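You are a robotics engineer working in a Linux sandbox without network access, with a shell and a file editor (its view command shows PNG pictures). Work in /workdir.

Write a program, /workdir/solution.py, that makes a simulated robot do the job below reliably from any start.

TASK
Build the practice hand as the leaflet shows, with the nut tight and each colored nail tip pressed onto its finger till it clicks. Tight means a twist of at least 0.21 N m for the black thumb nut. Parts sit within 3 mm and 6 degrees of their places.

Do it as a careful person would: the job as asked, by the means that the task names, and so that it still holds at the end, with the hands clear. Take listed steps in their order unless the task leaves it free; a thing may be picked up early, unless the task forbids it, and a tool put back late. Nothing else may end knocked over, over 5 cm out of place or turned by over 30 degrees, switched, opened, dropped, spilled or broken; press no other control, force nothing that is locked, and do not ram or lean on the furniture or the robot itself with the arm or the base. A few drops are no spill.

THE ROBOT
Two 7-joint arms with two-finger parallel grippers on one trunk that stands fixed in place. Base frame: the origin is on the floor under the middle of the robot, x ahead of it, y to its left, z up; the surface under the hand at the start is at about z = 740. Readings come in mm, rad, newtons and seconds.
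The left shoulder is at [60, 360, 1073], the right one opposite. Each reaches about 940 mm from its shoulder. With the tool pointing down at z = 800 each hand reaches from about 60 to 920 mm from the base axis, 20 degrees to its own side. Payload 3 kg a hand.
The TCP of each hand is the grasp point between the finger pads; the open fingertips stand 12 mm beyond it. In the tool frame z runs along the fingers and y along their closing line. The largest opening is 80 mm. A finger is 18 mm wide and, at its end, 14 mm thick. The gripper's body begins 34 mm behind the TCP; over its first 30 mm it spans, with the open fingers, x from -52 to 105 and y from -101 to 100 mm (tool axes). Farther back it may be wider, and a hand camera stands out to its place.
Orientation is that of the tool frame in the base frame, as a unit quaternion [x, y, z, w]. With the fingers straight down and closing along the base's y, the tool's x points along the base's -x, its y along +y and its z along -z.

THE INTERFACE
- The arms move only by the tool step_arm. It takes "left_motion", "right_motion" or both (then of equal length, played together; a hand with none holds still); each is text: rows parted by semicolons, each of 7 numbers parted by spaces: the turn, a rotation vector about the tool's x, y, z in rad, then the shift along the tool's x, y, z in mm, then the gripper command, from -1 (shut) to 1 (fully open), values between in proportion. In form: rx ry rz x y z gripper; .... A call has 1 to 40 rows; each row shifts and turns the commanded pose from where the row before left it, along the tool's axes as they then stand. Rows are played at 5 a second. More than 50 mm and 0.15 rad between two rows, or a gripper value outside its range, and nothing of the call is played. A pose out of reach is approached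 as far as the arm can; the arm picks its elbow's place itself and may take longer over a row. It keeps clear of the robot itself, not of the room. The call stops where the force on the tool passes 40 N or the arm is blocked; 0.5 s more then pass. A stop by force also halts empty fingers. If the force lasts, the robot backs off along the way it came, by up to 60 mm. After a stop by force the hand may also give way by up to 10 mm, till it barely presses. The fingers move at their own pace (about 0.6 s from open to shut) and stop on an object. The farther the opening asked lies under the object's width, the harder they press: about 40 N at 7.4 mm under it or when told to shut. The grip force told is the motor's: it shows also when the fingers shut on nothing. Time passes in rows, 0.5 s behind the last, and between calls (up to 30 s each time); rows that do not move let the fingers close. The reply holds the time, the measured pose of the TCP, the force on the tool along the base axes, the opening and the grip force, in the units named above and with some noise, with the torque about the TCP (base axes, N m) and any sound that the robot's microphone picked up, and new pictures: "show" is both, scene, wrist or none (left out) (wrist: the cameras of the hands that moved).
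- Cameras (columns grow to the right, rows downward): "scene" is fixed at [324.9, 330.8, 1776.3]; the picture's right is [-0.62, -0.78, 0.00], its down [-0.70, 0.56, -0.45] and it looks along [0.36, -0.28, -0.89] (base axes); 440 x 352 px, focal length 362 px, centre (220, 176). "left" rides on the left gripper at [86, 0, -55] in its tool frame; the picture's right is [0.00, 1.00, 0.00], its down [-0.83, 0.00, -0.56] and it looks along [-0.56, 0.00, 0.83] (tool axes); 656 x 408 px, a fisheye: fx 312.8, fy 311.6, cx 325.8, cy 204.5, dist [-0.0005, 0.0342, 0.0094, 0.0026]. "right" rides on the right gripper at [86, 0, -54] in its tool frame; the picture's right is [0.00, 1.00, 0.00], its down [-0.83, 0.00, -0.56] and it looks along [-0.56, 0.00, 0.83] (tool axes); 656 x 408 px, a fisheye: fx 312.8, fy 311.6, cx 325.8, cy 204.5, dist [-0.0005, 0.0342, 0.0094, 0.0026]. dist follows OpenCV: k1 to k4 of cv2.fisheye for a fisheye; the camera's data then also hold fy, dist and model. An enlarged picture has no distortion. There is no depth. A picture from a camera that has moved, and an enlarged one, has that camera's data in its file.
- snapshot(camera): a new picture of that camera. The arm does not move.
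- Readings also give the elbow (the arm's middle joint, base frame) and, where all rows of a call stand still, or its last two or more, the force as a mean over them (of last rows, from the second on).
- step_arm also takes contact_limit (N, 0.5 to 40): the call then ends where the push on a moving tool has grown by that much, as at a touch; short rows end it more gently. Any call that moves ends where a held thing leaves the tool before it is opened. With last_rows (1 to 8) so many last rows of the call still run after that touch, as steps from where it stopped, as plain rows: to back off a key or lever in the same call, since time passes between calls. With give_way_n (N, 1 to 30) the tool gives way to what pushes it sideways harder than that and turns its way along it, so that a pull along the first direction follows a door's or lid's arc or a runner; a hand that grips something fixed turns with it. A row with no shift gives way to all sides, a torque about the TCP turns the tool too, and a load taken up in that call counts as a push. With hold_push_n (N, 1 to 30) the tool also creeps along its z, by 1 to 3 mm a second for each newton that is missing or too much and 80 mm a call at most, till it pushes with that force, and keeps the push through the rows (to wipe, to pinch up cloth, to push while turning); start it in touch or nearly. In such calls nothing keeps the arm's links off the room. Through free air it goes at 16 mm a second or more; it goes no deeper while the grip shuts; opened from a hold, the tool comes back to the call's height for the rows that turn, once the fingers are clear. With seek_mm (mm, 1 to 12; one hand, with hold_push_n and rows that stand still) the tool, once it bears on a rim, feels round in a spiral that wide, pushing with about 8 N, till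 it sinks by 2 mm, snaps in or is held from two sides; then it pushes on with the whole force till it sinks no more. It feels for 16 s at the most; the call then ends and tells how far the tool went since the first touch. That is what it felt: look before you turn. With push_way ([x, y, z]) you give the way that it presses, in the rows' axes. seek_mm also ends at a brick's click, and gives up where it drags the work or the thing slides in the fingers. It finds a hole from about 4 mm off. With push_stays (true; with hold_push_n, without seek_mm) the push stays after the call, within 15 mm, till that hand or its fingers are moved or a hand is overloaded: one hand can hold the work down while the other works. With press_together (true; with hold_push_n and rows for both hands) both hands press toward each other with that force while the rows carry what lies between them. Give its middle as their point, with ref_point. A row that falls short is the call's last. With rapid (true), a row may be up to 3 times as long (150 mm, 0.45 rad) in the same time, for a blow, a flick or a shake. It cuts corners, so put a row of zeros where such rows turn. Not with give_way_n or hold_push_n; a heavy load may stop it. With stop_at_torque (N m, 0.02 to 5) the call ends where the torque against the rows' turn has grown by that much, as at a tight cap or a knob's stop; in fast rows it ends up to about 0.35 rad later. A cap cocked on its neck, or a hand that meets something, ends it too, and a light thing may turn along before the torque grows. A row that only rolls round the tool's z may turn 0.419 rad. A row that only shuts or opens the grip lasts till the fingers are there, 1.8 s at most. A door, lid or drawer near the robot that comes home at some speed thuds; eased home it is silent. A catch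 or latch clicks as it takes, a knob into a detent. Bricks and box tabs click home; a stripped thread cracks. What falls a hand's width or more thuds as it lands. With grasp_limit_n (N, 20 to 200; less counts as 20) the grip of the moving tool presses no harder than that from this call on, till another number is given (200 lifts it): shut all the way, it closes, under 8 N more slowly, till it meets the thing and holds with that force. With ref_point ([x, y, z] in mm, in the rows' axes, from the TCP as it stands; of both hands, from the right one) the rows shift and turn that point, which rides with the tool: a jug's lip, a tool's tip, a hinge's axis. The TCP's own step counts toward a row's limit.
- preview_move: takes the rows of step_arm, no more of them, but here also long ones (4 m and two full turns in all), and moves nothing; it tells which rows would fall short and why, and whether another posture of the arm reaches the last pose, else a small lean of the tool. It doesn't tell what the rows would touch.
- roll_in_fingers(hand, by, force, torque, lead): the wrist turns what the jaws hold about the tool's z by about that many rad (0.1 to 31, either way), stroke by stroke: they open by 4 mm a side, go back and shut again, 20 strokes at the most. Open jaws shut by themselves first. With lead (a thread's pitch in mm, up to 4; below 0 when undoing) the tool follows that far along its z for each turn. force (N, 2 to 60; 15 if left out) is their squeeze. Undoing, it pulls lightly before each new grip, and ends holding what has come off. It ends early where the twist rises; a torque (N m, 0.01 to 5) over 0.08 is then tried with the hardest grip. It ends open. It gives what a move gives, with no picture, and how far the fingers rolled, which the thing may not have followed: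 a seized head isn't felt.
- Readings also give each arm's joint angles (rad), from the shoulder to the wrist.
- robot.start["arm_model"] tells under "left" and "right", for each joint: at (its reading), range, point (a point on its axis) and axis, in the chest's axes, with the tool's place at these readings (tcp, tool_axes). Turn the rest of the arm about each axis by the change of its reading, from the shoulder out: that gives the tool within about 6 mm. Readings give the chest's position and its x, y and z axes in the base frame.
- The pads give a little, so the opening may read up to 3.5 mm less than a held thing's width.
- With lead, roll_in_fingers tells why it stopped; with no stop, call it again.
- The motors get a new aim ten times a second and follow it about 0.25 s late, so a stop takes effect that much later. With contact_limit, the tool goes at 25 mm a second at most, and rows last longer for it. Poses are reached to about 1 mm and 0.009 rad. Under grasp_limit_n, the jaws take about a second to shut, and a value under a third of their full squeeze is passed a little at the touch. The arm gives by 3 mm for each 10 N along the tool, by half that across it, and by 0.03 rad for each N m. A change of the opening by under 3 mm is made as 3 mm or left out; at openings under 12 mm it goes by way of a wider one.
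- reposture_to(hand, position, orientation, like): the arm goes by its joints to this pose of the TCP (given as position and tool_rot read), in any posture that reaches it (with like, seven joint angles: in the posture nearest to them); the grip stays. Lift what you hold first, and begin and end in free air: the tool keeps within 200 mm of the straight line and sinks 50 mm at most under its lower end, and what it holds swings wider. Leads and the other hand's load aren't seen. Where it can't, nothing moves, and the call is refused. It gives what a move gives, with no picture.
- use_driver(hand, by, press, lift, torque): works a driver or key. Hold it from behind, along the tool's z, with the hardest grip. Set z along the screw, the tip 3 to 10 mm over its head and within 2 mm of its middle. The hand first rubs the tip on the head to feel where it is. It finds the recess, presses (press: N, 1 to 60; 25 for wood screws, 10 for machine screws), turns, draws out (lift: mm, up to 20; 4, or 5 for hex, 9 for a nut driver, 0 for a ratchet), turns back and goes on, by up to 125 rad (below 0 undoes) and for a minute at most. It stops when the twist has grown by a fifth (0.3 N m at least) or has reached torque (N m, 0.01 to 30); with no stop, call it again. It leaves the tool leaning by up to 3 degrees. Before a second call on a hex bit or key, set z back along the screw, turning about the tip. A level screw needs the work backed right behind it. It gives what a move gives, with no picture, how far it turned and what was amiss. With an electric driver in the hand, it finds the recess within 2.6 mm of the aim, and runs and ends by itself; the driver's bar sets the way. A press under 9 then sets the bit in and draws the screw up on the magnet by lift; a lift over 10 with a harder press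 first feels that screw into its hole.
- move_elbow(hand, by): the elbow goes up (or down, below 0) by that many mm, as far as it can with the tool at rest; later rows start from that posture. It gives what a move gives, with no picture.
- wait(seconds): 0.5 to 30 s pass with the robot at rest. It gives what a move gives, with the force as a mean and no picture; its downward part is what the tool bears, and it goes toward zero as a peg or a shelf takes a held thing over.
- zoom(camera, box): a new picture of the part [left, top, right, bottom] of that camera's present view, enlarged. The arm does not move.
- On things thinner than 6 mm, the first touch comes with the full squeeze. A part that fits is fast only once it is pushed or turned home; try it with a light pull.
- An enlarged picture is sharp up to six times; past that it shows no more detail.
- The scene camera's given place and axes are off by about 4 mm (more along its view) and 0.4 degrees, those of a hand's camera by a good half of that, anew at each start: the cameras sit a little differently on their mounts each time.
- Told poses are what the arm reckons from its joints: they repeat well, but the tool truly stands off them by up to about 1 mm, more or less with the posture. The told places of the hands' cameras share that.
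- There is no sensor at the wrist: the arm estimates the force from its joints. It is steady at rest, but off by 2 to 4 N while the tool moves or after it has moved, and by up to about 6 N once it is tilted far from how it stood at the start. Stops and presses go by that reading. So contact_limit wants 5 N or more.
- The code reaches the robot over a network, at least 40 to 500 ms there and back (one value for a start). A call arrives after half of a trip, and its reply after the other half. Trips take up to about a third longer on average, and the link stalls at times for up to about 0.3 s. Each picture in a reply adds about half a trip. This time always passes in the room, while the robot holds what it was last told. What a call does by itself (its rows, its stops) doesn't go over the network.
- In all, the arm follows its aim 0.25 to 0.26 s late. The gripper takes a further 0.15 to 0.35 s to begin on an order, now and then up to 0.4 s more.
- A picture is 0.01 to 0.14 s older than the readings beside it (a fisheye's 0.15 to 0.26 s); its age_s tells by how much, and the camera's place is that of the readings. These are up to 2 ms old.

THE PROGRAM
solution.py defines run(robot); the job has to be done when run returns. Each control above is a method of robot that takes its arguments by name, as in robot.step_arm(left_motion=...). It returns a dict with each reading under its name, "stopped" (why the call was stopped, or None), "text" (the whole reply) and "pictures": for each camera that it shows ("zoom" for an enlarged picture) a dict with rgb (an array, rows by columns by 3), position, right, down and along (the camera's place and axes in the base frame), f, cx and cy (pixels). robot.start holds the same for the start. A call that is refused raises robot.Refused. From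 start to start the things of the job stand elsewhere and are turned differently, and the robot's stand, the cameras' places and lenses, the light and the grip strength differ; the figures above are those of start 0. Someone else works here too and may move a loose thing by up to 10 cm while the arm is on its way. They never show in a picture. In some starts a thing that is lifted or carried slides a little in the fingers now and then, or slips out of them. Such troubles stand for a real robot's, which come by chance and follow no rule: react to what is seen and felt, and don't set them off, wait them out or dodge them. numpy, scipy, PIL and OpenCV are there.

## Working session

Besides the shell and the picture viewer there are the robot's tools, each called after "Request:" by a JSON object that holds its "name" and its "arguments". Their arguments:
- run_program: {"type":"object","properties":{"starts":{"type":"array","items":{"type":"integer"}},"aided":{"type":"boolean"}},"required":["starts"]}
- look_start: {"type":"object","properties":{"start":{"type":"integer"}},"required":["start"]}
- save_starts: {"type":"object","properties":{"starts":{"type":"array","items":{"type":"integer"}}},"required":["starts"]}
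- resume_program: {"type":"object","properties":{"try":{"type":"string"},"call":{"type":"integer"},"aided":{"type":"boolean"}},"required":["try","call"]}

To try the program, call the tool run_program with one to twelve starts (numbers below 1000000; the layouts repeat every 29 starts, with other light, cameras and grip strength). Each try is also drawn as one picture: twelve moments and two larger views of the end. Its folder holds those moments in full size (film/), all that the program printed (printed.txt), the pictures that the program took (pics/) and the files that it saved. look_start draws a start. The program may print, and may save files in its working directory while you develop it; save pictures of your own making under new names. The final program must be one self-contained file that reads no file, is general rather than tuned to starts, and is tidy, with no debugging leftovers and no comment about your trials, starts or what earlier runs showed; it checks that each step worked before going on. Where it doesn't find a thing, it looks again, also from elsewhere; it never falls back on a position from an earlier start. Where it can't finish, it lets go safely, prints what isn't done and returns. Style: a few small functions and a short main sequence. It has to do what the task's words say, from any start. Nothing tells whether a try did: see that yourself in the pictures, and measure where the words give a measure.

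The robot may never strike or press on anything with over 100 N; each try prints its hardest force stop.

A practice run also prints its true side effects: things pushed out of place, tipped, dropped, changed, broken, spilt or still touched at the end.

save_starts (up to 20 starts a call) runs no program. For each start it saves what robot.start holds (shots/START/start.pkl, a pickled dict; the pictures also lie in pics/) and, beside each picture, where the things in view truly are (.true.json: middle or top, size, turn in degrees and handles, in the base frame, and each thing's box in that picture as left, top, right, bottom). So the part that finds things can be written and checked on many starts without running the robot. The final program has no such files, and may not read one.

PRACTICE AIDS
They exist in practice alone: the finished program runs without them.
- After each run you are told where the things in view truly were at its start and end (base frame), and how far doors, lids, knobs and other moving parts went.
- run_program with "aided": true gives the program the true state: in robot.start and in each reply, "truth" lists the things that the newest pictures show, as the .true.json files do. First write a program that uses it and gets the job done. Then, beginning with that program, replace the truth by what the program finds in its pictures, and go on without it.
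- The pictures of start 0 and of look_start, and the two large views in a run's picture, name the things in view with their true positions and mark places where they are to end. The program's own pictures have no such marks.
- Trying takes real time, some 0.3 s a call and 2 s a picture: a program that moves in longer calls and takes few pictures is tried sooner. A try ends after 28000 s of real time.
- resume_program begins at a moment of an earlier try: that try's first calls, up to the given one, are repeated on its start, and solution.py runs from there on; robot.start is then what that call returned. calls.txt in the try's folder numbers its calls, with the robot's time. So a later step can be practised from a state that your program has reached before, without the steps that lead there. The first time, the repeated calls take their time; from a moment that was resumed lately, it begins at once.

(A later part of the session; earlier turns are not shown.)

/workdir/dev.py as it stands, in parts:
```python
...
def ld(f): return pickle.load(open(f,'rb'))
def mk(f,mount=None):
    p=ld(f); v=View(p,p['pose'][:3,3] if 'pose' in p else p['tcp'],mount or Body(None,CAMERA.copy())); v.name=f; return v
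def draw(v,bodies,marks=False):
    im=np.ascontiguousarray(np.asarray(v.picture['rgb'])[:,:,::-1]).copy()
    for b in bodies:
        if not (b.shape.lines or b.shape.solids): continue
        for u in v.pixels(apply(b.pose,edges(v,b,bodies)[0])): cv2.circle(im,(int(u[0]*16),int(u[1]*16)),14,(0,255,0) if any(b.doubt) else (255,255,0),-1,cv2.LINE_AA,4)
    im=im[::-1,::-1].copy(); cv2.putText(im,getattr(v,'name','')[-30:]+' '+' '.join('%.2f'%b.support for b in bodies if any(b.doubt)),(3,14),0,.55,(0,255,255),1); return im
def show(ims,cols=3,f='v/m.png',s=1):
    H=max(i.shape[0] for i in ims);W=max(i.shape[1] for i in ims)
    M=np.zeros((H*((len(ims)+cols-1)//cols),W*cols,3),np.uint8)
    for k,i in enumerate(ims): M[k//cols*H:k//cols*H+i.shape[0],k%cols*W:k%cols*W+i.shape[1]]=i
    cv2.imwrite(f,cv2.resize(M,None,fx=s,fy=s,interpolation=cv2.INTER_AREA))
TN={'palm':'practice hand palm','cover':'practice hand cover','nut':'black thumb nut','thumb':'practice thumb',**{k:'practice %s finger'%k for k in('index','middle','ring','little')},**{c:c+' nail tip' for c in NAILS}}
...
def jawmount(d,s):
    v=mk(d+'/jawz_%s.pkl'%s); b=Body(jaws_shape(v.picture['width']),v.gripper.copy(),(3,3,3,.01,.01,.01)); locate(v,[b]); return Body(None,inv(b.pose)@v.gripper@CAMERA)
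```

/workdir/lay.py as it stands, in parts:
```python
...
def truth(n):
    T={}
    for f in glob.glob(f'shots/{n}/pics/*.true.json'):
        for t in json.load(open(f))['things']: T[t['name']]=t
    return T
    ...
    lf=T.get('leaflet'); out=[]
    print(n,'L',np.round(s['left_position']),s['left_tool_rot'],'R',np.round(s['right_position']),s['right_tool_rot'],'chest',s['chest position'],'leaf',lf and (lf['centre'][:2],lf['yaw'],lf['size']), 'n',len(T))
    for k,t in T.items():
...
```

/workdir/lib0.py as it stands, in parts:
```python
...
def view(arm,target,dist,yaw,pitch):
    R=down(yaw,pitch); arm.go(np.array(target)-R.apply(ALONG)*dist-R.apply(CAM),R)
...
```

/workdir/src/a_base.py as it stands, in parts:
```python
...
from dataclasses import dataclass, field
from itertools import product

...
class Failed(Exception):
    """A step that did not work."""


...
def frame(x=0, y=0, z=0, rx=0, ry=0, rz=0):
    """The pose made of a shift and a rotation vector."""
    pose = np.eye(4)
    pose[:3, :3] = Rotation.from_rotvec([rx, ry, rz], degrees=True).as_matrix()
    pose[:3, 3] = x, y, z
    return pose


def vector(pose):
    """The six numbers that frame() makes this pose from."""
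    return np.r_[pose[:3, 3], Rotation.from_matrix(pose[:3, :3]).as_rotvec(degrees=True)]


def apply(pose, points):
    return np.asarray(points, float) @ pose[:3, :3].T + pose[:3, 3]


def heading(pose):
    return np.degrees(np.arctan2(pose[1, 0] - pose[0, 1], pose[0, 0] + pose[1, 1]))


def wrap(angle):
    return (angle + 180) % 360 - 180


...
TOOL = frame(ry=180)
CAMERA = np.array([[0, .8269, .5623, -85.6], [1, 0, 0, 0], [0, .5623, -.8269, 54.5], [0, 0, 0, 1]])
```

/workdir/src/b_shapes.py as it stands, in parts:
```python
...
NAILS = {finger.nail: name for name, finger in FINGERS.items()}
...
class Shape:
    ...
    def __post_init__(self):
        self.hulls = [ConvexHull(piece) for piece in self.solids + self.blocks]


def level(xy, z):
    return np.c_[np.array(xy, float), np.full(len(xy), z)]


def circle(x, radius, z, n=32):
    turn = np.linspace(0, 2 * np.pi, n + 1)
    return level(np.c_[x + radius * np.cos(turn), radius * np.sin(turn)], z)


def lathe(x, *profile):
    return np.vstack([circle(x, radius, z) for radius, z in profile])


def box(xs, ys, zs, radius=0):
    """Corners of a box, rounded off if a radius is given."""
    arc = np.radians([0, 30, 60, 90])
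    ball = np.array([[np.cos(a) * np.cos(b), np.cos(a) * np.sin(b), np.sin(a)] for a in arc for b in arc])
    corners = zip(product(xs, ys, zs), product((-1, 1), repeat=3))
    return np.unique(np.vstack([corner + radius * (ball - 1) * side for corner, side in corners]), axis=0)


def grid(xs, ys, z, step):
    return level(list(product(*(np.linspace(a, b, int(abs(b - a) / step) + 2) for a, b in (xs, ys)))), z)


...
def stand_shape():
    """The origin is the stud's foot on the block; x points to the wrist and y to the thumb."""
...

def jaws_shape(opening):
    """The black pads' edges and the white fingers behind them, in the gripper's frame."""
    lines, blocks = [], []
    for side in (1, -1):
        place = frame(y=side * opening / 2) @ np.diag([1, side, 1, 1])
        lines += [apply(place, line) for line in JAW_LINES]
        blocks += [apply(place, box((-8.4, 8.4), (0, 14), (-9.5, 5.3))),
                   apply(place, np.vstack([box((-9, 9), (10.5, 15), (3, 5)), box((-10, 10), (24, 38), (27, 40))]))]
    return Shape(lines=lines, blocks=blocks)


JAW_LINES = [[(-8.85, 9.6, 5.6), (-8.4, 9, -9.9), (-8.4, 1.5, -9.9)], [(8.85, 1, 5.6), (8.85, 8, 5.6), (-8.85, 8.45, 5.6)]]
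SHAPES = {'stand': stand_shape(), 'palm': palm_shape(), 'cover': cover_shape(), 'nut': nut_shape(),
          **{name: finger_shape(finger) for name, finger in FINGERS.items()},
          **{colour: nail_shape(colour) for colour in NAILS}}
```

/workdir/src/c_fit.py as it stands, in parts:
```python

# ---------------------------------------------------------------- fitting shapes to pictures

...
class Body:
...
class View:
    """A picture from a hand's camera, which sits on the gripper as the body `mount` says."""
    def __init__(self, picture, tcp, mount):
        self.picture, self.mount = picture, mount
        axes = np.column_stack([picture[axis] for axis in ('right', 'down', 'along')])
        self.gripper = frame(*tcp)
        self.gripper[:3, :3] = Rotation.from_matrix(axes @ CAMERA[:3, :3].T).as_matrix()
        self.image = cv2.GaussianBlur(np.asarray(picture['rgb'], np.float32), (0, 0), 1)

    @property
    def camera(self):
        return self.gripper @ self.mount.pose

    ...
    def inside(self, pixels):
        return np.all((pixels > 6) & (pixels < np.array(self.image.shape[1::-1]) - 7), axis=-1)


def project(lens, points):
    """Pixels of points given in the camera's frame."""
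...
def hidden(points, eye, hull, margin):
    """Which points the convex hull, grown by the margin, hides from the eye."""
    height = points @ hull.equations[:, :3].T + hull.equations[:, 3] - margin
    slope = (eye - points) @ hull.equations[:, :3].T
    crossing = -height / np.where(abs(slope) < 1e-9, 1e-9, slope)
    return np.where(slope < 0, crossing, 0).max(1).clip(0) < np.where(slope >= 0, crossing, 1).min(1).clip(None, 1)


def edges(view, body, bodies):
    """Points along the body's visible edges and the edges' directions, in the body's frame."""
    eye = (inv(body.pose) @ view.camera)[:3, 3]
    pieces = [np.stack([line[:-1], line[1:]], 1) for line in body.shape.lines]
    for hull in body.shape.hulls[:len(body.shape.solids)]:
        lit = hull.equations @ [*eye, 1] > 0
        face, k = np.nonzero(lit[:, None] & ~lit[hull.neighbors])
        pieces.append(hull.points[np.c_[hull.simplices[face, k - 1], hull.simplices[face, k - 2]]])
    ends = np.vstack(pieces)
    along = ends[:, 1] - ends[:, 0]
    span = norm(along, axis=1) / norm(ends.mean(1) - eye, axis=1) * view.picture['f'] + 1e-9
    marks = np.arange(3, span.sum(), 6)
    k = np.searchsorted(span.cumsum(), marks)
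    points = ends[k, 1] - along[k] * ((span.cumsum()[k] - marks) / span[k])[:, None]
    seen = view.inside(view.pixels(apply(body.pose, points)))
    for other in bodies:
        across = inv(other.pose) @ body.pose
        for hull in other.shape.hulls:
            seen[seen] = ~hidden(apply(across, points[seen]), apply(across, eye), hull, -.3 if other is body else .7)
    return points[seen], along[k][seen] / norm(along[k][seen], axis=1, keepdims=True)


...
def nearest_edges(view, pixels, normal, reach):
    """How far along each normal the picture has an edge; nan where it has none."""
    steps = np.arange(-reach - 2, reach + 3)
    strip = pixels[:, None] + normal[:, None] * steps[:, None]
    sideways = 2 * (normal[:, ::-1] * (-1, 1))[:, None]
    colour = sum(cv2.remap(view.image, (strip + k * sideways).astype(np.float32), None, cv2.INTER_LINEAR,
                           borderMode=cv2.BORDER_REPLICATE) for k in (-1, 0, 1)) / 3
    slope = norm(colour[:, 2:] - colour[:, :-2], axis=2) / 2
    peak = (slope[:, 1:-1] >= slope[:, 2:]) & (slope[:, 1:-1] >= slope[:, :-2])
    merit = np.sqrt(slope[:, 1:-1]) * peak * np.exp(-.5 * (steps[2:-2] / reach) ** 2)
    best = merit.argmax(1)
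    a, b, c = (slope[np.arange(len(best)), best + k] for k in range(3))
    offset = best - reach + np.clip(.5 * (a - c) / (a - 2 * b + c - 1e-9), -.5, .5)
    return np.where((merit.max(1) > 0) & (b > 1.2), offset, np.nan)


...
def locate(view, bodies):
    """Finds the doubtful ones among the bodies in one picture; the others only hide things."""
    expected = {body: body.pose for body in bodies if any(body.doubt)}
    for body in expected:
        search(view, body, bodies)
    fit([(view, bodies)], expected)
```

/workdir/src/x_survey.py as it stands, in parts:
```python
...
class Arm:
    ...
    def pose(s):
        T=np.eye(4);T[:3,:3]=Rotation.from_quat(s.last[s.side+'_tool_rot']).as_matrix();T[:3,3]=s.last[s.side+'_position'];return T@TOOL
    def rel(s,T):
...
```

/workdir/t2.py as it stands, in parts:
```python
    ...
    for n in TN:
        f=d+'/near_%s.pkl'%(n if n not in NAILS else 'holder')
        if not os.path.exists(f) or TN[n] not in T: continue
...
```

```bash
cd /workdir && python3 - <<'E'
import re
s=open('src/b_shapes.py').read()
s=s.replace('''def jaws_shape(opening):''','''def leaflet_shape():
    """The origin is the middle of the foot of the sheet, which leans back toward +x."""
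    rim = np.array([(134, 210, 265), (0, 210, 0), (0, -210, 0), (134, -210, 265)])
    ahead = np.vstack([grid((-16, -12), (-200, 200), 0, 50), grid((-8, 4), (-228, 228), 0, 500)])
    return Shape(lines=[rim], blocks=[np.vstack([rim + (2, 0, 0), [(193, 210, 0), (193, -210, 0)]])],
                 marks=[('white', grid((8, 20), (-190, 190), 0, 40)), ('table', ahead)])


def jaws_shape(opening):''')
s=s.replace("SHAPES = {'stand': stand_shape(), ","SHAPES = {'leaflet': leaflet_shape(), 'stand': stand_shape(), ")
open('src/b_shapes.py','w').write(s)
E
cat > src/d_spot.py <<'E'


# ---------------------------------------------------------------- finding things by their colours

# Logarithms of brightness, red over green and blue over green, each against the table top's.
COLOURS = {'table': (-.05, 0, 0), 'white': (.4, .03, -.05), 'black': (-.9, .02, -.02), 'skin': (0, .27, -.23),
           'blue': (-.4, -.34, .43), 'green': (-.48, -.48, -.55), 'yellow': (-.12, .18, -1), 'red': (-.55, 1, -.05),
           'orange': (-.25, .54, -.7), 'pink': (.2, .29, .04), 'purple': (-.24, .26, .43), 'teal': (-.35, -.65, -.02)}
WORK_AREA = (340, 980), (-660, 740)


def colour_maps(view, table):
    """For each colour, how surely each pixel has it."""
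    spots = view.pixels(grid(*WORK_AREA, table, 8))
    column, row = spots[view.inside(spots)].astype(int).T
    logs = np.log(view.image + 2) - np.log(np.median(view.image[row, column], axis=0) + 2)
    tone = np.dstack([logs.mean(2), logs[..., 0] - logs[..., 1], logs[..., 2] - logs[..., 1]])
    odds = {name: 1 / (1 + (((tone - colour) / (.2, .08, .08)) ** 2).sum(2)) ** 3 for name, colour in COLOURS.items()}
    total = sum(odds.values())
    return {name: (odd / total).astype(np.float32) for name, odd in odds.items()}


def spot(view, maps, shape, height, area=WORK_AREA, behind=None):
    """The level pose at this height in which the shape's marks suit the picture best, and how well from 0 to 1."""
    anchor, cell, border = shape.marks[0][1].mean(0), 2, 240
    xs, ys = (np.arange(low - border, high + border, cell) for low, high in area)
    ground = np.dstack([*np.meshgrid(xs, ys, indexing='ij'), np.full((len(xs), len(ys)), height + anchor[2])])
    pixels = view.pixels(ground).astype(np.float32)
    plans = []
    for colour, _ in shape.marks:
        chance = maps[colour.split()[-1]]
        plans.append(cv2.remap(1 - chance if colour.startswith('not') else chance, pixels, None, cv2.INTER_LINEAR))
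    pad = border // cell
    cells = np.argwhere(plans[0][pad:-pad, pad:-pad] > .5) + pad
    cells = cells[np.random.default_rng(0).permutation(len(cells))[:12000]]
    for hull in behind.shape.hulls if behind else []:
        back = inv(behind.pose)
        cells = cells[~hidden(apply(back, ground[tuple(cells.T)]), apply(back, view.camera[:3, 3]), hull, 5)]
    best, merit = None, 0
    for yaw in range(0, 360, 4) if len(cells) else []:
        turn, merits = frame(rz=yaw), 1
        for plan, (_, points) in zip(plans, shape.marks):
            shifts = np.rint(apply(turn, points - anchor)[:, :2] / cell).astype(int)
            merits = merits * plan.ravel()[(cells @ (len(ys), 1))[:, None] + shifts @ (len(ys), 1)].mean(1)
        if merits.max() > merit:
            merit = merits.max()
            best = frame(*ground[tuple(cells[merits.argmax()])]) @ turn @ frame(*-anchor)
    return best, merit
E
cat > t3.py <<'E'
from dev import *
from collections import defaultdict
res=defaultdict(list); ims=[]; POS=ld('pos8.pkl')
for d in sorted(glob.glob('runs/008_start*')):
    T=ld(d+'/truth.pkl'); M={s:jawmount(d,s) for s in('left','right')}; t=time.time()
    for s in M:
        v=mk(d+'/sur0_%s.pkl'%s,M[s]); mp=colour_maps(v,740); P,m=spot(v,mp,SHAPES['leaflet'],740); lf=Body(SHAPES['leaflet'],P,(4,15,.1,.1,2,2)); locate(v,[lf,Body(jaws_shape(80),v.gripper)])
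        S,ms=spot(v,mp,SHAPES['stand'],761.5,behind=lf); st=Body(SHAPES['stand'],S,(4,4,1,.05,.05,2)); locate(v,[st]); B=[lf,st]
        tl=T.get('leaflet'); tl=tl and vector(frame(*tl['centre'],rz=tl['yaw']+90)@frame(-96.5))[[0,1,5]]
        print(d,s,'leaf %.2f'%m,vector(P)[[0,1,5]],vector(lf.pose)[[0,1,4,5]],round(lf.support,2),tl,'stand %.2f'%ms,vector(S)[[0,1,5]],vector(st.pose)[[0,1,2,5]],round(st.support,2))
        for n in TN:
            P,m=spot(v,mp,SHAPES[n],758 if n in NAILS else 740,behind=lf)
            if (d,n) in POS:
                e=vector(inv(POS[d,n])@P) if P is not None else np.full(6,999); res[n].append((d[14:]+s[0],m,norm(e[:2]),abs(e[5])))
    print('t',round(time.time()-t,1))
for n,r in res.items():
    print(n,'good',' '.join('%.2f/%.0f/%.0f'%x[1:] for x in r if x[2]<25)); print('     bad',' '.join('%s:%.2f'%x[:2] for x in r if x[2]>=25))
E
python3 t3.py
```

```text
runs/008_start1 left leaf 0.64 [ 969.38 -333.03   52.  ] [ 964.85 -328.89   -5.71   48.25] 0.96 None stand 0.57 [734. -76.   0.] [740.88 -91.76 759.95  -0.05] 0.88
runs/008_start1 right leaf 0.70 [962.17 195.61 -56.  ] [956.82 192.86  -7.23 -54.46] 0.8 None stand 0.71 [1000.91 -170.31  -48.  ] [1005.1  -153.11  756.48  -59.85] 0.42
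t 3.2
runs/008_start10 left leaf 0.78 [862.03 -78.98   4.  ] [858.88 -54.95   3.11   1.92] 1.0 None stand 0.72 [636. -32.   0.] [643.94 -41.   759.07   0.53] 0.85
runs/008_start10 right leaf 0.89 [856. -40.   0.] [854.7  -51.68   2.54   3.27] 1.0 None stand 0.74 [634. -46.   0.] [639.57 -38.72 760.66  -0.22] 0.89
t 2.9
runs/008_start13 left leaf 0.96 [ 963.93 -395.73   44.  ] [ 963.41 -396.01   -5.39   45.3 ] 1.0 [825.63 -35.95  -3.  ] stand 0.78 [684.  66.   0.] [692.37  56.74 757.68  -0.09] 0.92
runs/008_start13 right leaf 0.88 [968.63 284.4  -48.  ] [966.72 286.89  -5.65 -50.8 ] 0.98 [825.63 -35.95  -3.  ] stand 0.75 [680.  44.   0.] [689.45  64.55 755.79   0.09] 0.97
t 3.0
runs/008_start15 left leaf 0.88 [ 826. -122.    0.] [ 826.31 -103.39    3.15   -0.04] 1.0 [822.51 -97.68   1.  ] stand 0.69 [684. -30.   0.] [690.33 -42.22 759.79  -0.04] 0.82
runs/008_start15 right leaf 0.86 [828. -90.   0.] [829.15 -96.66   1.9    1.98] 0.99 [822.51 -97.68   1.  ] stand 0.69 [686. -52.   0.] [692.37 -38.72 760.92  -0.26] 0.91
t 2.9
runs/008_start18 left leaf 0.60 [ 953.38 -177.03   52.  ] [ 949.41 -182.22   -7.02   54.87] 0.62 None stand 0.80 [686. 118.   0.] [692.57 109.56 759.14   0.21] 0.99
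runs/008_start18 right leaf 0.83 [960.63 332.4  -48.  ] [956.47 325.62  -5.67 -48.28] 0.98 None stand 0.78 [682.  96.   0.] [691.13 118.92 755.32  -0.3 ] 0.94
t 2.9
runs/008_start3 left leaf 0.91 [ 967.93 -419.73   44.  ] [ 968.78 -418.79   -4.92   45.26] 0.9 [823.56 -55.63  -2.  ] stand 0.79 [636.  68.   0.] [641.68  58.59 759.48  -0.01] 0.85
runs/008_start3 right leaf 0.88 [826. -70.   0.] [826.91 -54.76   2.47  -0.56] 1.0 [823.56 -55.63  -2.  ] stand 0.72 [634.  48.   0.] [640.93  64.28 757.74  -0.05] 0.82
t 2.8
runs/008_start5 left leaf 0.78 [ 968.63 -360.4    48.  ] [ 968.53 -360.91   -7.57   45.93] 0.94 None stand 0.74 [686. -34.   0.] [694.65 -44.75 758.77   0.1 ] 0.88
runs/008_start5 right leaf 0.74 [874.14 -10.05  -8.  ] [872.97 -24.22   2.83  -6.9 ] 1.0 None stand 0.73 [682. -52.   0.] [691.12 -37.58 758.58   0.01] 0.88
t 2.9
runs/008_start6 left leaf 0.76 [ 884.14 -129.95    8.  ] [879.12 -99.86   2.88   4.92] 1.0 None stand 0.82 [686.  16.   0.] [691.87   7.21 759.18  -0.03] 0.87
runs/008_start6 right leaf 0.78 [969.38 201.03 -52.  ] [964.52 207.47  -9.59 -52.65] 0.88 None stand 0.82 [682.  -0.   0.] [691.5   15.36 756.87  -0.13] 0.98
t 3.2
runs/008_start7 left leaf 0.84 [ 908.03 -204.98    4.  ] [ 903.29 -180.39    3.09    3.83] 0.98 None stand 0.76 [684. -74.   0.] [693.48 -93.37 756.06   0.07] 0.87
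runs/008_start7 right leaf 0.60 [ 906.03 -158.98    4.  ] [ 907.5  -175.9    -4.32    5.34] 0.96 None stand 0.82 [ 686. -100.    0.] [693.2  -85.34 759.78  -0.25] 0.98
t 3.2
runs/008_start9 left leaf 0.91 [ 814. -172.    0.] [ 817.55 -169.39    2.95   -0.51] 0.96 [ 808.5 -161.     0. ] stand 0.69 [ 895.1     6.89 -108.  ] [ 894.16   10.41  768.41 -100.13] 0.33
runs/008_start9 right leaf 0.89 [ 810. -154.    0.] [ 811.6  -159.35    1.54    1.26] 1.0 [ 808.5 -161.     0. ] stand 0.80 [634. -98.   0.] [639.8  -88.03 760.01   0.23] 0.94
t 3.1
palm good 0.92/1/1 0.86/2/1 0.93/2/2 0.97/1/0
     bad 1l:0.74 1r:0.63 10r:0.58 13r:0.56 15l:0.77 15r:0.63 18l:0.75 18r:0.38 3r:0.38 5r:0.38 6l:0.74 6r:0.55 7l:0.72 7r:0.57 9l:0.69 9r:0.54
cover good 0.98/8/3 0.99/2/6 0.99/7/3 0.99/4/1 0.99/1/1 0.99/1/3 0.99/2/3 0.99/3/0
     bad 1r:0.85 10r:0.72 13r:0.53 15r:0.75 18r:0.10 3l:0.95 3r:0.10 5r:0.16 6r:0.67 7r:0.73 9l:0.98 9r:0.78
nut good 0.99/3/130 0.98/7/38 0.99/3/138 0.97/2/174 1.00/4/161 0.99/1/48 0.91/6/148 0.99/2/72 0.88/14/152 0.99/3/135 0.89/2/3 1.00/3/114 0.98/1/102 0.99/6/23 0.98/5/103 0.98/5/39 0.96/3/153
     bad 13r:0.72 6r:0.82 7r:0.68
thumb good 0.82/2/8 0.96/5/4 0.79/9/16 0.96/2/4 0.75/6/4 0.96/1/4 0.73/6/3 0.76/3/11 0.94/4/6 0.94/3/2 0.98/1/0 0.76/12/7 0.97/2/7 0.90/4/0 0.84/3/8 0.88/6/15 0.96/5/7 0.98/3/5
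     bad 3l:0.40 9l:0.31
index good 0.62/3/3 0.99/3/1 0.95/4/1 0.77/4/1 0.98/5/3 0.81/3/0 0.95/2/4 0.85/2/1 0.98/3/1 0.72/1/0 0.98/1/0 0.91/3/1 0.96/1/5 0.98/2/3 0.99/1/0 0.99/2/2
     bad 10l:0.08 5l:0.08 7l:0.00 9l:0.00
middle good 0.73/3/1 0.95/5/1 0.37/22/135 0.99/5/1 0.83/4/6 0.98/4/2 0.99/0/2 0.99/2/2 0.98/2/3 0.45/4/3 0.99/1/1 0.99/1/3 0.41/5/6 0.99/3/2 0.94/9/0 0.99/1/0
     bad 15l:0.01 18l:0.01 3l:0.09 6l:0.02
ring good 0.25/10/10 0.93/3/2 0.87/3/3 0.99/2/1 0.80/2/2 0.99/3/2 0.83/2/3 0.98/2/5 0.83/4/2 0.95/3/2 0.96/3/2 0.99/1/2 0.81/5/3 0.94/2/3 0.84/2/2 0.98/4/2 0.98/3/1 0.92/9/0 0.98/1/4
     bad 7l:0.02
little good 0.99/1/0 0.91/5/4 0.99/4/0 0.93/5/2 0.98/2/2 0.98/2/3 0.97/2/5 0.96/3/3 0.95/2/4 0.99/3/4 0.99/4/1 0.96/2/3 0.98/2/3 0.73/14/10 0.99/2/2 0.99/2/1
     bad 1l:0.59 15l:0.59 5l:0.36 9l:0.53
red good 0.87/3/1 0.28/11/59 0.96/3/1 0.49/4/47 0.87/2/15 0.21/15/103 0.87/1/0 0.62/7/48 0.84/2/12 0.51/7/36 0.91/1/5 0.90/3/0 0.45/14/132 0.90/0/7 0.24/6/55 0.90/1/16 0.77/8/32 0.91/1/8 0.44/1/8
     bad 3r:0.00
teal good 0.90/3/10 0.58/11/10 0.98/12/179 0.81/11/169 0.91/1/6 0.60/9/14 0.94/2/1 0.81/7/179 0.87/2/13 0.78/17/145 0.96/2/6 0.78/14/138 0.95/3/1 0.77/4/1 0.93/2/7 0.49/5/7 0.93/2/16 0.92/6/156 0.95/2/12 0.74/4/8
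     bad 
orange good 0.80/1/10 0.95/3/1 0.48/2/11 0.80/11/178 0.74/1/1 0.40/6/105 0.69/1/14 0.41/11/34 0.87/3/6 0.91/2/1 0.30/15/169 0.86/1/7 0.85/1/17 0.69/7/31 0.91/2/12 0.33/4/8
     bad 1r:0.23 13r:0.00 3r:0.00 6r:0.00
purple good 0.95/13/170 0.84/16/170 0.99/3/2 0.94/2/18 0.95/1/5 0.81/10/15 0.91/1/2 0.92/3/18 0.97/12/166 0.98/1/6 0.91/4/34 0.97/3/0 0.86/13/160 0.95/3/7 0.81/12/173 0.97/2/17 0.95/7/15 0.96/1/12 0.89/2/8
     bad 18r:0.00
pink good 0.97/1/11 0.92/12/9 0.99/2/3 0.96/4/15 0.98/2/1 0.88/12/59 0.92/2/18 0.71/3/50 0.98/0/11 0.90/8/37 1.00/2/2 0.95/3/2 0.94/4/22 0.99/3/2 0.90/10/50 0.99/2/13 0.94/8/43 0.99/1/16 0.94/15/136
     bad 3r:0.77
```

```bash
cd /workdir && cat > t4.py <<'E'
from dev import *
ims=[]; POS=ld('pos8.pkl')
for d,n in [(5,'thumb'),(10,'index'),(13,'little'),(18,'ring'),(5,'pink'),(10,'pink'),(13,'cover'),(5,'nut')]:
    d='runs/008_start%d'%d; f=d+'/near_%s.pkl'%(n if n not in NAILS else 'holder'); v=mk(f,jawmount(d,ld(f)['side'])); b=Body(SHAPES[n],POS[d,n],(1,1,1,.01,.01,1)); locate(v,[b])
    V=np.vstack(b.shape.solids); c=v.pixels(apply(b.pose,(V.min(0)+V.max(0))/2)); h=np.ptp(V,axis=0).max()*1.6; S=460/(2*h)
    im=cv2.warpAffine(np.ascontiguousarray(v.picture['rgb'][:,:,::-1]),np.array([[S,0,230-S*c[0]],[0,S,230-S*c[1]]]),(460,460),flags=cv2.INTER_CUBIC)
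    for u in (v.pixels(apply(b.pose,edges(v,b,[b])[0]))-c)*S+230: cv2.circle(im,(int(u[0]*16),int(u[1]*16)),14,(0,255,0),-1,cv2.LINE_AA,4)
    ims.append(im[::-1,::-1]); print(n,b.support,b.pose[2,3])
show(ims,4)
E
python3 t4.py
```

```text
thumb 0.5700934579439252 737.3777618160348
index 0.9259259259259259 737.7991760928261
little 0.5625 738.0736351882266
ring 0.7850467289719626 739.1738223337561
pink 0.68 758.1367190003551
pink 0.6666666666666666 758.4225994907413
cover 0.9375 738.8446214592129
nut 0.75 737.7487845409887
```

View /workdir/v/m.png

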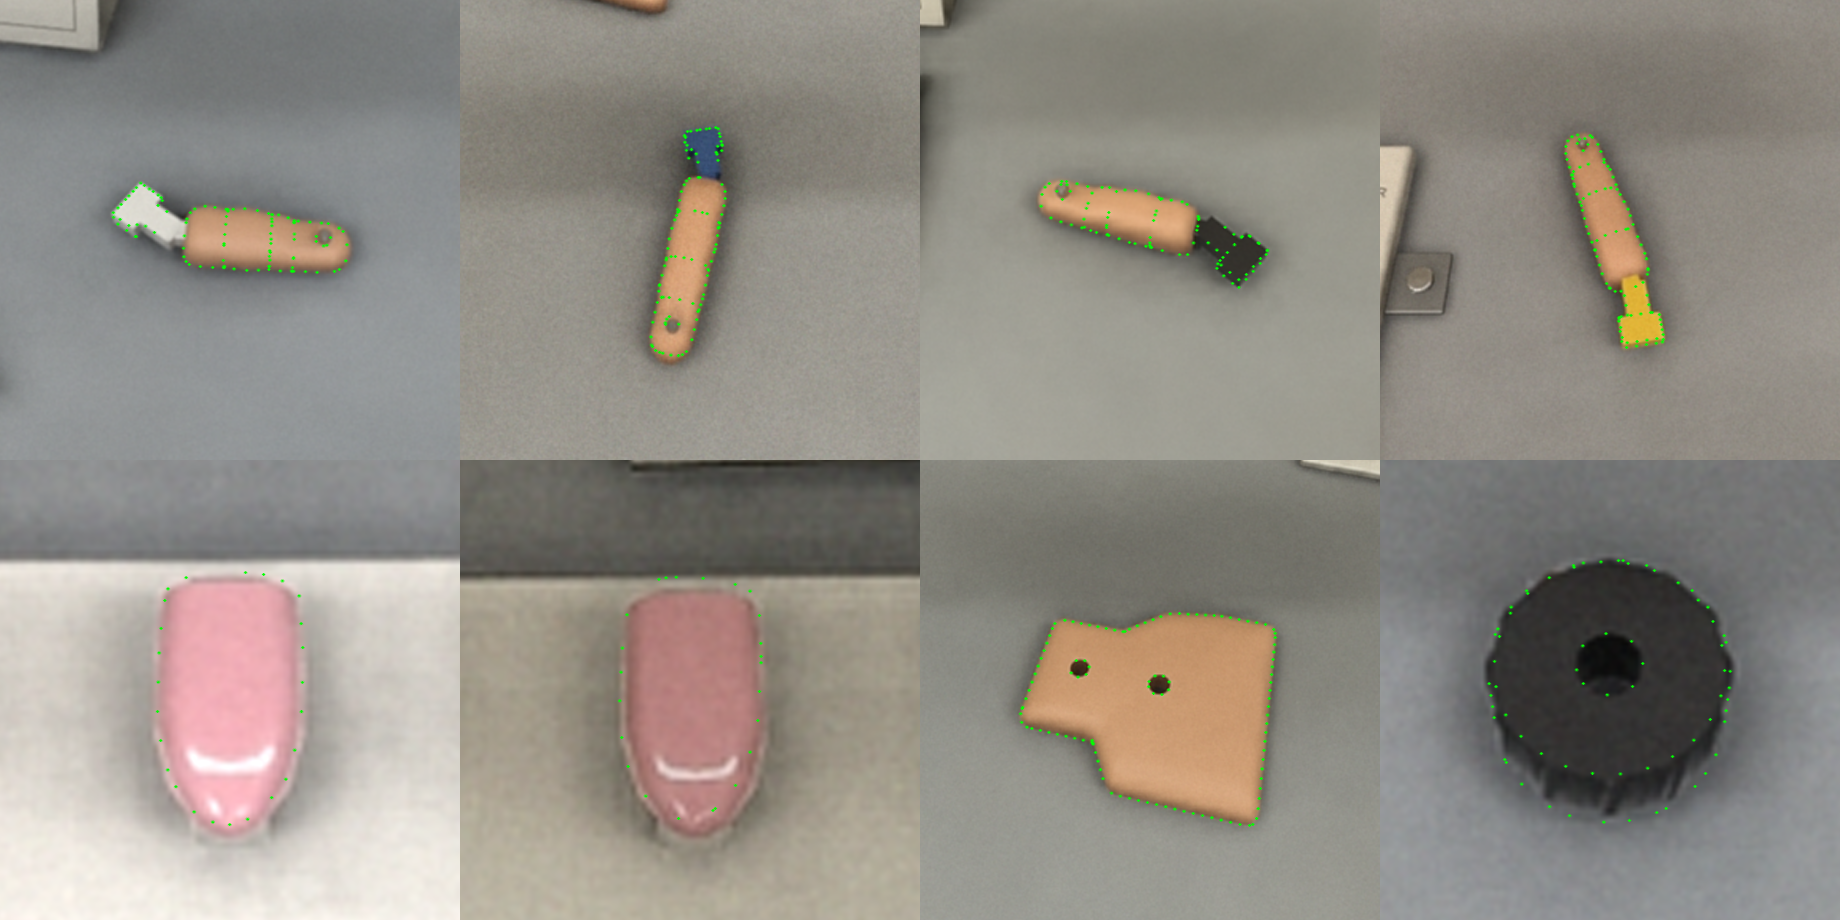

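```bash
cd /workdir && python3 - <<'E'
s=open('src/c_fit.py').read()
s=s.replace('''    ends = np.vstack(pieces)
''','''    ends = np.vstack(pieces)
    owner = np.repeat(np.arange(len(pieces)) - len(body.shape.lines), [len(piece) for piece in pieces])
''')
s=s.replace('''        for hull in other.shape.hulls:
            seen[seen] = ~hidden(apply(across, points[seen]), apply(across, eye), hull, -.3 if other is body else .7)
''','''        for index, hull in enumerate(other.shape.hulls):
            own = (owner[k][seen, None] < 0) | (owner[k][seen, None] == index)
            margin = np.where(own, -.3, .1) if other is body else .7
            seen[seen] = ~hidden(apply(across, points[seen]), apply(across, eye), hull, margin)
''')
s=s.replace('''        self.image = cv2.GaussianBlur(np.asarray(picture['rgb'], np.float32), (0, 0), 1)
''','''        self.rgb = cv2.GaussianBlur(np.asarray(picture['rgb'], np.float32), (0, 0), 1)
        self.image = 1.6 * self.rgb - self.rgb.mean(2, keepdims=True)   # makes more of hue than of shadows
''')
s=s.replace("(b > 1.2)","(b > 1)")
open('src/c_fit.py','w').write(s)
s=open('src/d_spot.py').read()
s=s.replace("view.image","view.rgb")
s=s.replace('''def spot(view, maps, shape, height, area=WORK_AREA, behind=None):
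    """The level pose at this height in which the shape's marks suit the picture best, and how well from 0 to 1."""''','''def spot(view, maps, shape, height, area=WORK_AREA, yaws=range(0, 360, 4), behind=None):
    """Up to three level poses at this height in which the shape's marks suit the picture, the best one first."""''')
s=s[:s.index("    best, merit = None, 0")]+'''    merits = np.ones((len(yaws), len(cells)))
    for merit, yaw in zip(merits, yaws):
        for plan, (_, points) in zip(plans, shape.marks):
            shifts = np.rint(apply(frame(rz=yaw), points - anchor)[:, :2] / cell).astype(int)
            merit *= plan.ravel()[(cells @ (len(ys), 1))[:, None] + shifts @ (len(ys), 1)].mean(1)
    poses = []
    while len(poses) < 3 and merits.max(initial=0) > .3:
        turn, best = np.unravel_index(merits.argmax(), merits.shape)
        poses.append(frame(*ground[tuple(cells[best])], rz=yaws[turn]) @ frame(*-anchor))
        merits[:, norm(cells - cells[best], axis=1) * cell < 50] = 0
    return poses
'''
open('src/d_spot.py','w').write(s)
s=open('src/b_shapes.py').read()
s=s.replace('''        self.hulls = [ConvexHull(piece) for piece in self.solids + self.blocks]
''','''        self.hulls = [ConvexHull(piece) for piece in self.solids + self.blocks]

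    @cached_property
    def cloud(self):
        """Points all over the surface, to keep the gripper away from."""
        points = []
        for hull in self.hulls:
            step = max(3, np.ptp(hull.points, axis=0).max() / 30)
            for triangle in hull.points[hull.simplices]:
                n = int(np.ptp(triangle, axis=0).max() / step) + 1
                points.append(np.array([(a, b, n - a - b) for a in range(n + 1) for b in range(n + 1 - a)]) @ triangle / n)
        points = np.vstack(points)
        return points[np.unique(np.round(points / 2), axis=0, return_index=True)[1]]

    @cached_property
    def middle(self):
        return (self.cloud.min(0) + self.cloud.max(0)) / 2
''')
s=s.replace("rim = np.array([(134, 210, 265), (0, 210, 0), (0, -210, 0), (134, -210, 265)])","rim = np.array([(145, 210, 260), (0, 210, 0), (0, -210, 0), (145, -210, 260)])")
s=s.replace('''def jaws_shape(opening):''','''def holder_shape():
    posts = [box((-17, 5), (y - 3.5, y + 3.5), (6, 18)) for y in (-90, -45, 0, 45, 90)]
    return Shape(blocks=[box((-28, 20), (-112, 112), (0, 6)), *posts])


def jaws_shape(opening):''')
open('src/b_shapes.py','w').write(s)
s=open('src/a_base.py').read()
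s=s.replace("from itertools import product","from functools import cached_property\nfrom itertools import product")
s=s.replace('''    """A step that did not work."""
''','''    """A step that cannot be finished."""


class Lost(Exception):
    """A part is not, or no longer, where it was taken to be."""
''')
open('src/a_base.py','w').write(s)
E
cat > src/e_arm.py <<'E'


# ---------------------------------------------------------------- one arm

TIP = 12.3   # how far the jaws' tips stand beyond the TCP
GRIPPER_BOXES = [((-105, -101, 34), (52, 101, 130)), ((-60, -60, 130), (60, 60, 330))]


def collides(pose, opening, points, margin):
    """Whether any of the points lies within the margin of the gripper; the jaws get a third of it."""
    local = apply(inv(pose), points)
    local[:, 1] = abs(local[:, 1])
    half = opening / 2
    jaws = [((-9, half, -TIP), (9, half + 14.5, 8)), ((-11, half + 8, 8), (11, half + 38, 34))]
    return any(np.all((local > np.subtract(low, gap)) & (local < np.add(high, gap)), axis=1).any()
               for boxes, gap in ((jaws, margin / 3), (GRIPPER_BOXES, margin)) for low, high in boxes)


class Arm:
    def __init__(self, robot, side):
        self.robot, self.side, self.reply = robot, side, robot.start
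        self.outward = 1 if side == 'left' else -1
        self.shoulder = np.add(robot.start['chest position'], robot.start['arm_model'][side]['point'][0])
        self.mount = Body(Shape(), CAMERA)
        self.opening = 80
        self.held = None   # pose of the part in the jaws, in the gripper's frame

    def read(self, name):
        return self.reply[f'{self.side}_{name}']

    @property
    def pose(self):
        tool = frame(*self.read('position'))
        tool[:3, :3] = Rotation.from_quat(self.read('tool_rot')).as_matrix()
        return tool @ TOOL

    def wrist_zero(self, pose):
        """The heading at this place in which the last joint is in the middle of its range."""
        x, y, _ = pose[:3, 3] - self.shoulder
        return np.degrees(np.arctan2(y, x)) - 45 * self.outward

    def spare_reach(self, pose):
        """How much farther the arm could stretch; negative also where the wrist cannot turn so."""
        if abs(wrap(heading(pose) - self.wrist_zero(pose))) > 155 or pose[1, 3] * self.outward < -260:
            return -np.inf
        x, y, z = apply(inv(pose), self.shoulder)
        return 711 - np.hypot(np.hypot(x, y) - 88, z - 207)

    def path(self, poses, step):
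        """Poses row by row from the present one through the given ones, with the wrist inside its range."""
        stops = []
        for pose in (self.pose, *poses):
            yaw = self.wrist_zero(pose) + wrap(heading(pose) - self.wrist_zero(pose))
            stops.append(np.r_[vector(pose @ frame(rz=-yaw))[:5], yaw])
        for a, b in zip(stops, stops[1:]):
            count = int(np.ceil(max(norm((b - a)[:3]) / step, norm((b - a)[3:]) / 7)))
            for stop in np.linspace(a, b, count + 1)[1:]:
                yield frame(*stop[:5]) @ frame(rz=stop[5])

    def play(self, rows, **options):
        """Plays rows of turns and shifts in the tool's axes; tells whether they ran to their end."""
        for first in range(0, len(rows), 40):
            text = ';'.join(' '.join(f'{value:.5f}' for value in (*row, self.opening / 40 - 1))
                            for row in rows[first:first + 40])
            self.reply = self.robot.step_arm(**{f'{self.side}_motion': text}, **options)
            if self.reply['stopped']:
                break
        return not self.reply['stopped']

    def move(self, *poses, step=40, **options):
        rows, here = [], self.pose
        for pose in self.path(poses, step):
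            shift = vector(inv(here @ TOOL) @ pose @ TOOL)
            rows.append([*np.radians(shift[3:]), *shift[:3]])
            here = pose
        done = self.play(rows + [[0] * 6], **options)
        if self.held is not None and self.read('width') < 5:
            raise Lost('it slipped out of the jaws')
        return done

    def settle(self, pose, point=(0, 0, 0), within=.25):
        """Moves again and again, as the joints stick, until this point of the gripper stands true from above."""
        for _ in range(8):
            self.move(pose, step=10)
            off = apply(self.pose, point) - apply(pose, point)
            if norm(off[:2]) < within and abs(off[2]) < 1 and norm(vector(inv(pose) @ self.pose)[3:]) < .6:
                break

    def set_jaws(self, opening, **options):
        self.opening = min(opening, 80)
        self.play([[0] * 6], **options)

    def jaws(self):
        return Body(jaws_shape(self.read('width')), self.pose)

    def snapshot(self):
        return View(self.robot.snapshot(camera=self.side)['pictures'][self.side], self.read('position'), self.mount)

    def zoom(self, points=None):
        """An enlarged picture of these points, or of the middle of the view."""
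        low, high = np.array([124., 0]), np.array([532., 408])
        if points is not None:
            pixels = project(self.robot.start['pictures'][self.side], apply(inv(self.pose @ self.mount.pose), points))
            pixels = pixels.clip((60, 0), (596, 408))
            middle, half = (pixels.min(0) + pixels.max(0)) / 2, np.clip(np.ptp(pixels, axis=0).max() / 2 + 15, 50, 204)
            low, high = (middle - half).clip(0), np.minimum(middle + half, (656, 408))
        reply = self.robot.zoom(camera=self.side, box=[*map(float, low), *map(float, high)])
        return View(reply['pictures']['zoom'], self.read('position'), self.mount)
E
cat > t5.py <<'E'
from dev import *
ims=[]
for d in sorted(glob.glob('runs/008_start*')):
    M={s:jawmount(d,s) for s in('left','right')}; T=ld(d+'/truth.pkl')
    for s in M:
        v=mk(d+'/mid_%s.pkl'%s,M[s]); mp=colour_maps(v,740); Ps=spot(v,mp,SHAPES['leaflet'],740,yaws=range(-30,31,2))
        if not Ps: print(d,'none'); continue
        lf=Body(SHAPES['leaflet'],Ps[0],(4,15,.1,.1,2,2)); J=Body(jaws_shape(80),v.gripper); locate(v,[lf,J])
        S=spot(v,mp,SHAPES['stand'],761.5,behind=lf)[0]; w=mk(d+'/midz_%s.pkl'%s,M[s]); st=Body(SHAPES['stand'],S,(5,5,2,.01,.01,3)); locate(w,[st,J])
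        tl=T.get('leaflet'); tl=tl and vector(frame(*tl['centre'],rz=tl['yaw']+90)@frame(-96.5))[[0,1,5]]
        print(d[5:],s,len(Ps),vector(Ps[0])[[0,1,5]],vector(lf.pose)[[0,1,4,5]],round(lf.support,2),tl,'stand',vector(S)[[0,1,5]],vector(st.pose)[[0,1,2,5]],round(st.support,2)); ims.append(draw(w,[st,J,lf]))
show([ims[i] for i in (0,3,4)])
E
python3 t5.py
```

```text
008_start1 left 3 [908. -70.   0.] [907.9  -53.94   0.4    0.17] 1.0 None stand [734. -84.   0.] [741.91 -90.3  760.73  -0.04] 0.96
008_start1 right 3 [906. -66.   0.] [905.83 -55.11   0.91   0.35] 1.0 None stand [732. -84.   0.] [740.99 -91.08 760.67  -0.2 ] 0.98
008_start10 left 3 [858.01 -58.49   2.  ] [858.91 -48.78   1.9    2.65] 1.0 None stand [640. -38.   0.] [641.53 -40.31 760.4    0.39] 0.79
008_start10 right 3 [862. -58.   0.] [855.91 -49.91   0.42   1.73] 0.98 None stand [638. -34.   0.] [639.83 -38.97 760.1   -0.04] 0.79
008_start13 left 3 [828.01 -65.51  -2.  ] [831.27 -39.49  -6.2   -2.87] 0.93 [825.63 -35.95  -3.  ] stand [684.  54.   0.] [690.63  59.19 760.09  -0.06] 0.93
008_start13 right 3 [832. -68.   0.] [831.82 -38.02  -6.72  -2.27] 0.95 [825.63 -35.95  -3.  ] stand [684.  54.   0.] [690.38  60.55 759.56   0.42] 0.98
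008_start15 left 3 [ 826. -108.    0.] [827.79 -97.73  -3.11  -0.51] 0.97 [822.51 -97.68   1.  ] stand [684. -40.   0.] [690.29 -41.4  760.7   -0.05] 0.95
008_start15 right 3 [826. -80.   0.] [827.42 -95.35  -1.44  -0.86] 1.0 [822.51 -97.68   1.  ] stand [684. -38.   0.] [690.79 -39.42 760.29  -0.1 ] 0.92
008_start18 left 3 [916.01 -34.49   2.  ] [915.35 -19.    -1.97   2.04] 0.92 None stand [686. 104.   0.] [691.05 110.62 761.04   0.12] 0.94
008_start18 right 3 [908.01  69.51   2.  ] [909.52  55.1   -3.97   2.05] 0.98 None stand [684. 104.   0.] [690.07 110.36 759.94   0.07] 0.93
008_start3 left 3 [832. -82.   0.] [831.07 -57.82  -7.    -1.77] 0.82 [823.56 -55.63  -2.  ] stand [638.  52.   0.] [640.66  59.27 760.9   -0.03] 0.83
008_start3 right 3 [830. -80.   0.] [829.81 -56.18  -5.77  -1.88] 0.83 [823.56 -55.63  -2.  ] stand [638.  54.   0.] [640.2   60.42 761.34   0.09] 0.82
008_start5 left 3 [872.14 -50.05  -8.  ] [877.68 -24.81   0.31  -7.68] 0.98 None stand [688. -40.   0.] [690.97 -41.12 760.44   0.14] 0.98
008_start5 right 3 [870.14 -40.05  -8.  ] [873.04 -25.61  -0.14  -7.69] 0.94 None stand [684. -40.   0.] [691.19 -39.74 758.48   0.15] 0.97
008_start6 left 3 [ 886.03 -104.98    4.  ] [880.28 -91.54  -0.58   5.16] 0.98 None stand [686.   6.   0.] [690.83   9.89 760.25   0.01] 0.92
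008_start6 right 3 [878.08 -89.46   6.  ] [877.95 -89.74  -0.6    5.19] 0.96 None stand [684.   8.   0.] [690.55  10.23 760.56   0.12] 0.99
008_start7 left 3 [821.42  49.86  26.  ] [821.07  76.57  -6.19  26.47] 0.28 None stand [686. -84.   0.] [691.02 -89.29 760.42  -0.03] 0.98
008_start7 right 3 [786.54 112.14  16.  ] [791.3  104.45  -2.36  16.1 ] 0.48 None stand [686. -84.   0.] [691.78 -89.25 760.78   0.08] 0.98
008_start9 left 3 [ 812. -126.    0.] [ 813.39 -161.48    0.11   -1.17] 1.0 [ 808.5 -161.     0. ] stand [638. -86.   0.] [640.75 -91.35 761.02   0.32] 0.85
008_start9 right 3 [ 812. -132.    0.] [ 813.73 -159.16    0.14   -1.24] 1.0 [ 808.5 -161.     0. ] stand [638. -84.   0.] [641.26 -89.37 760.54   0.29] 0.86
```

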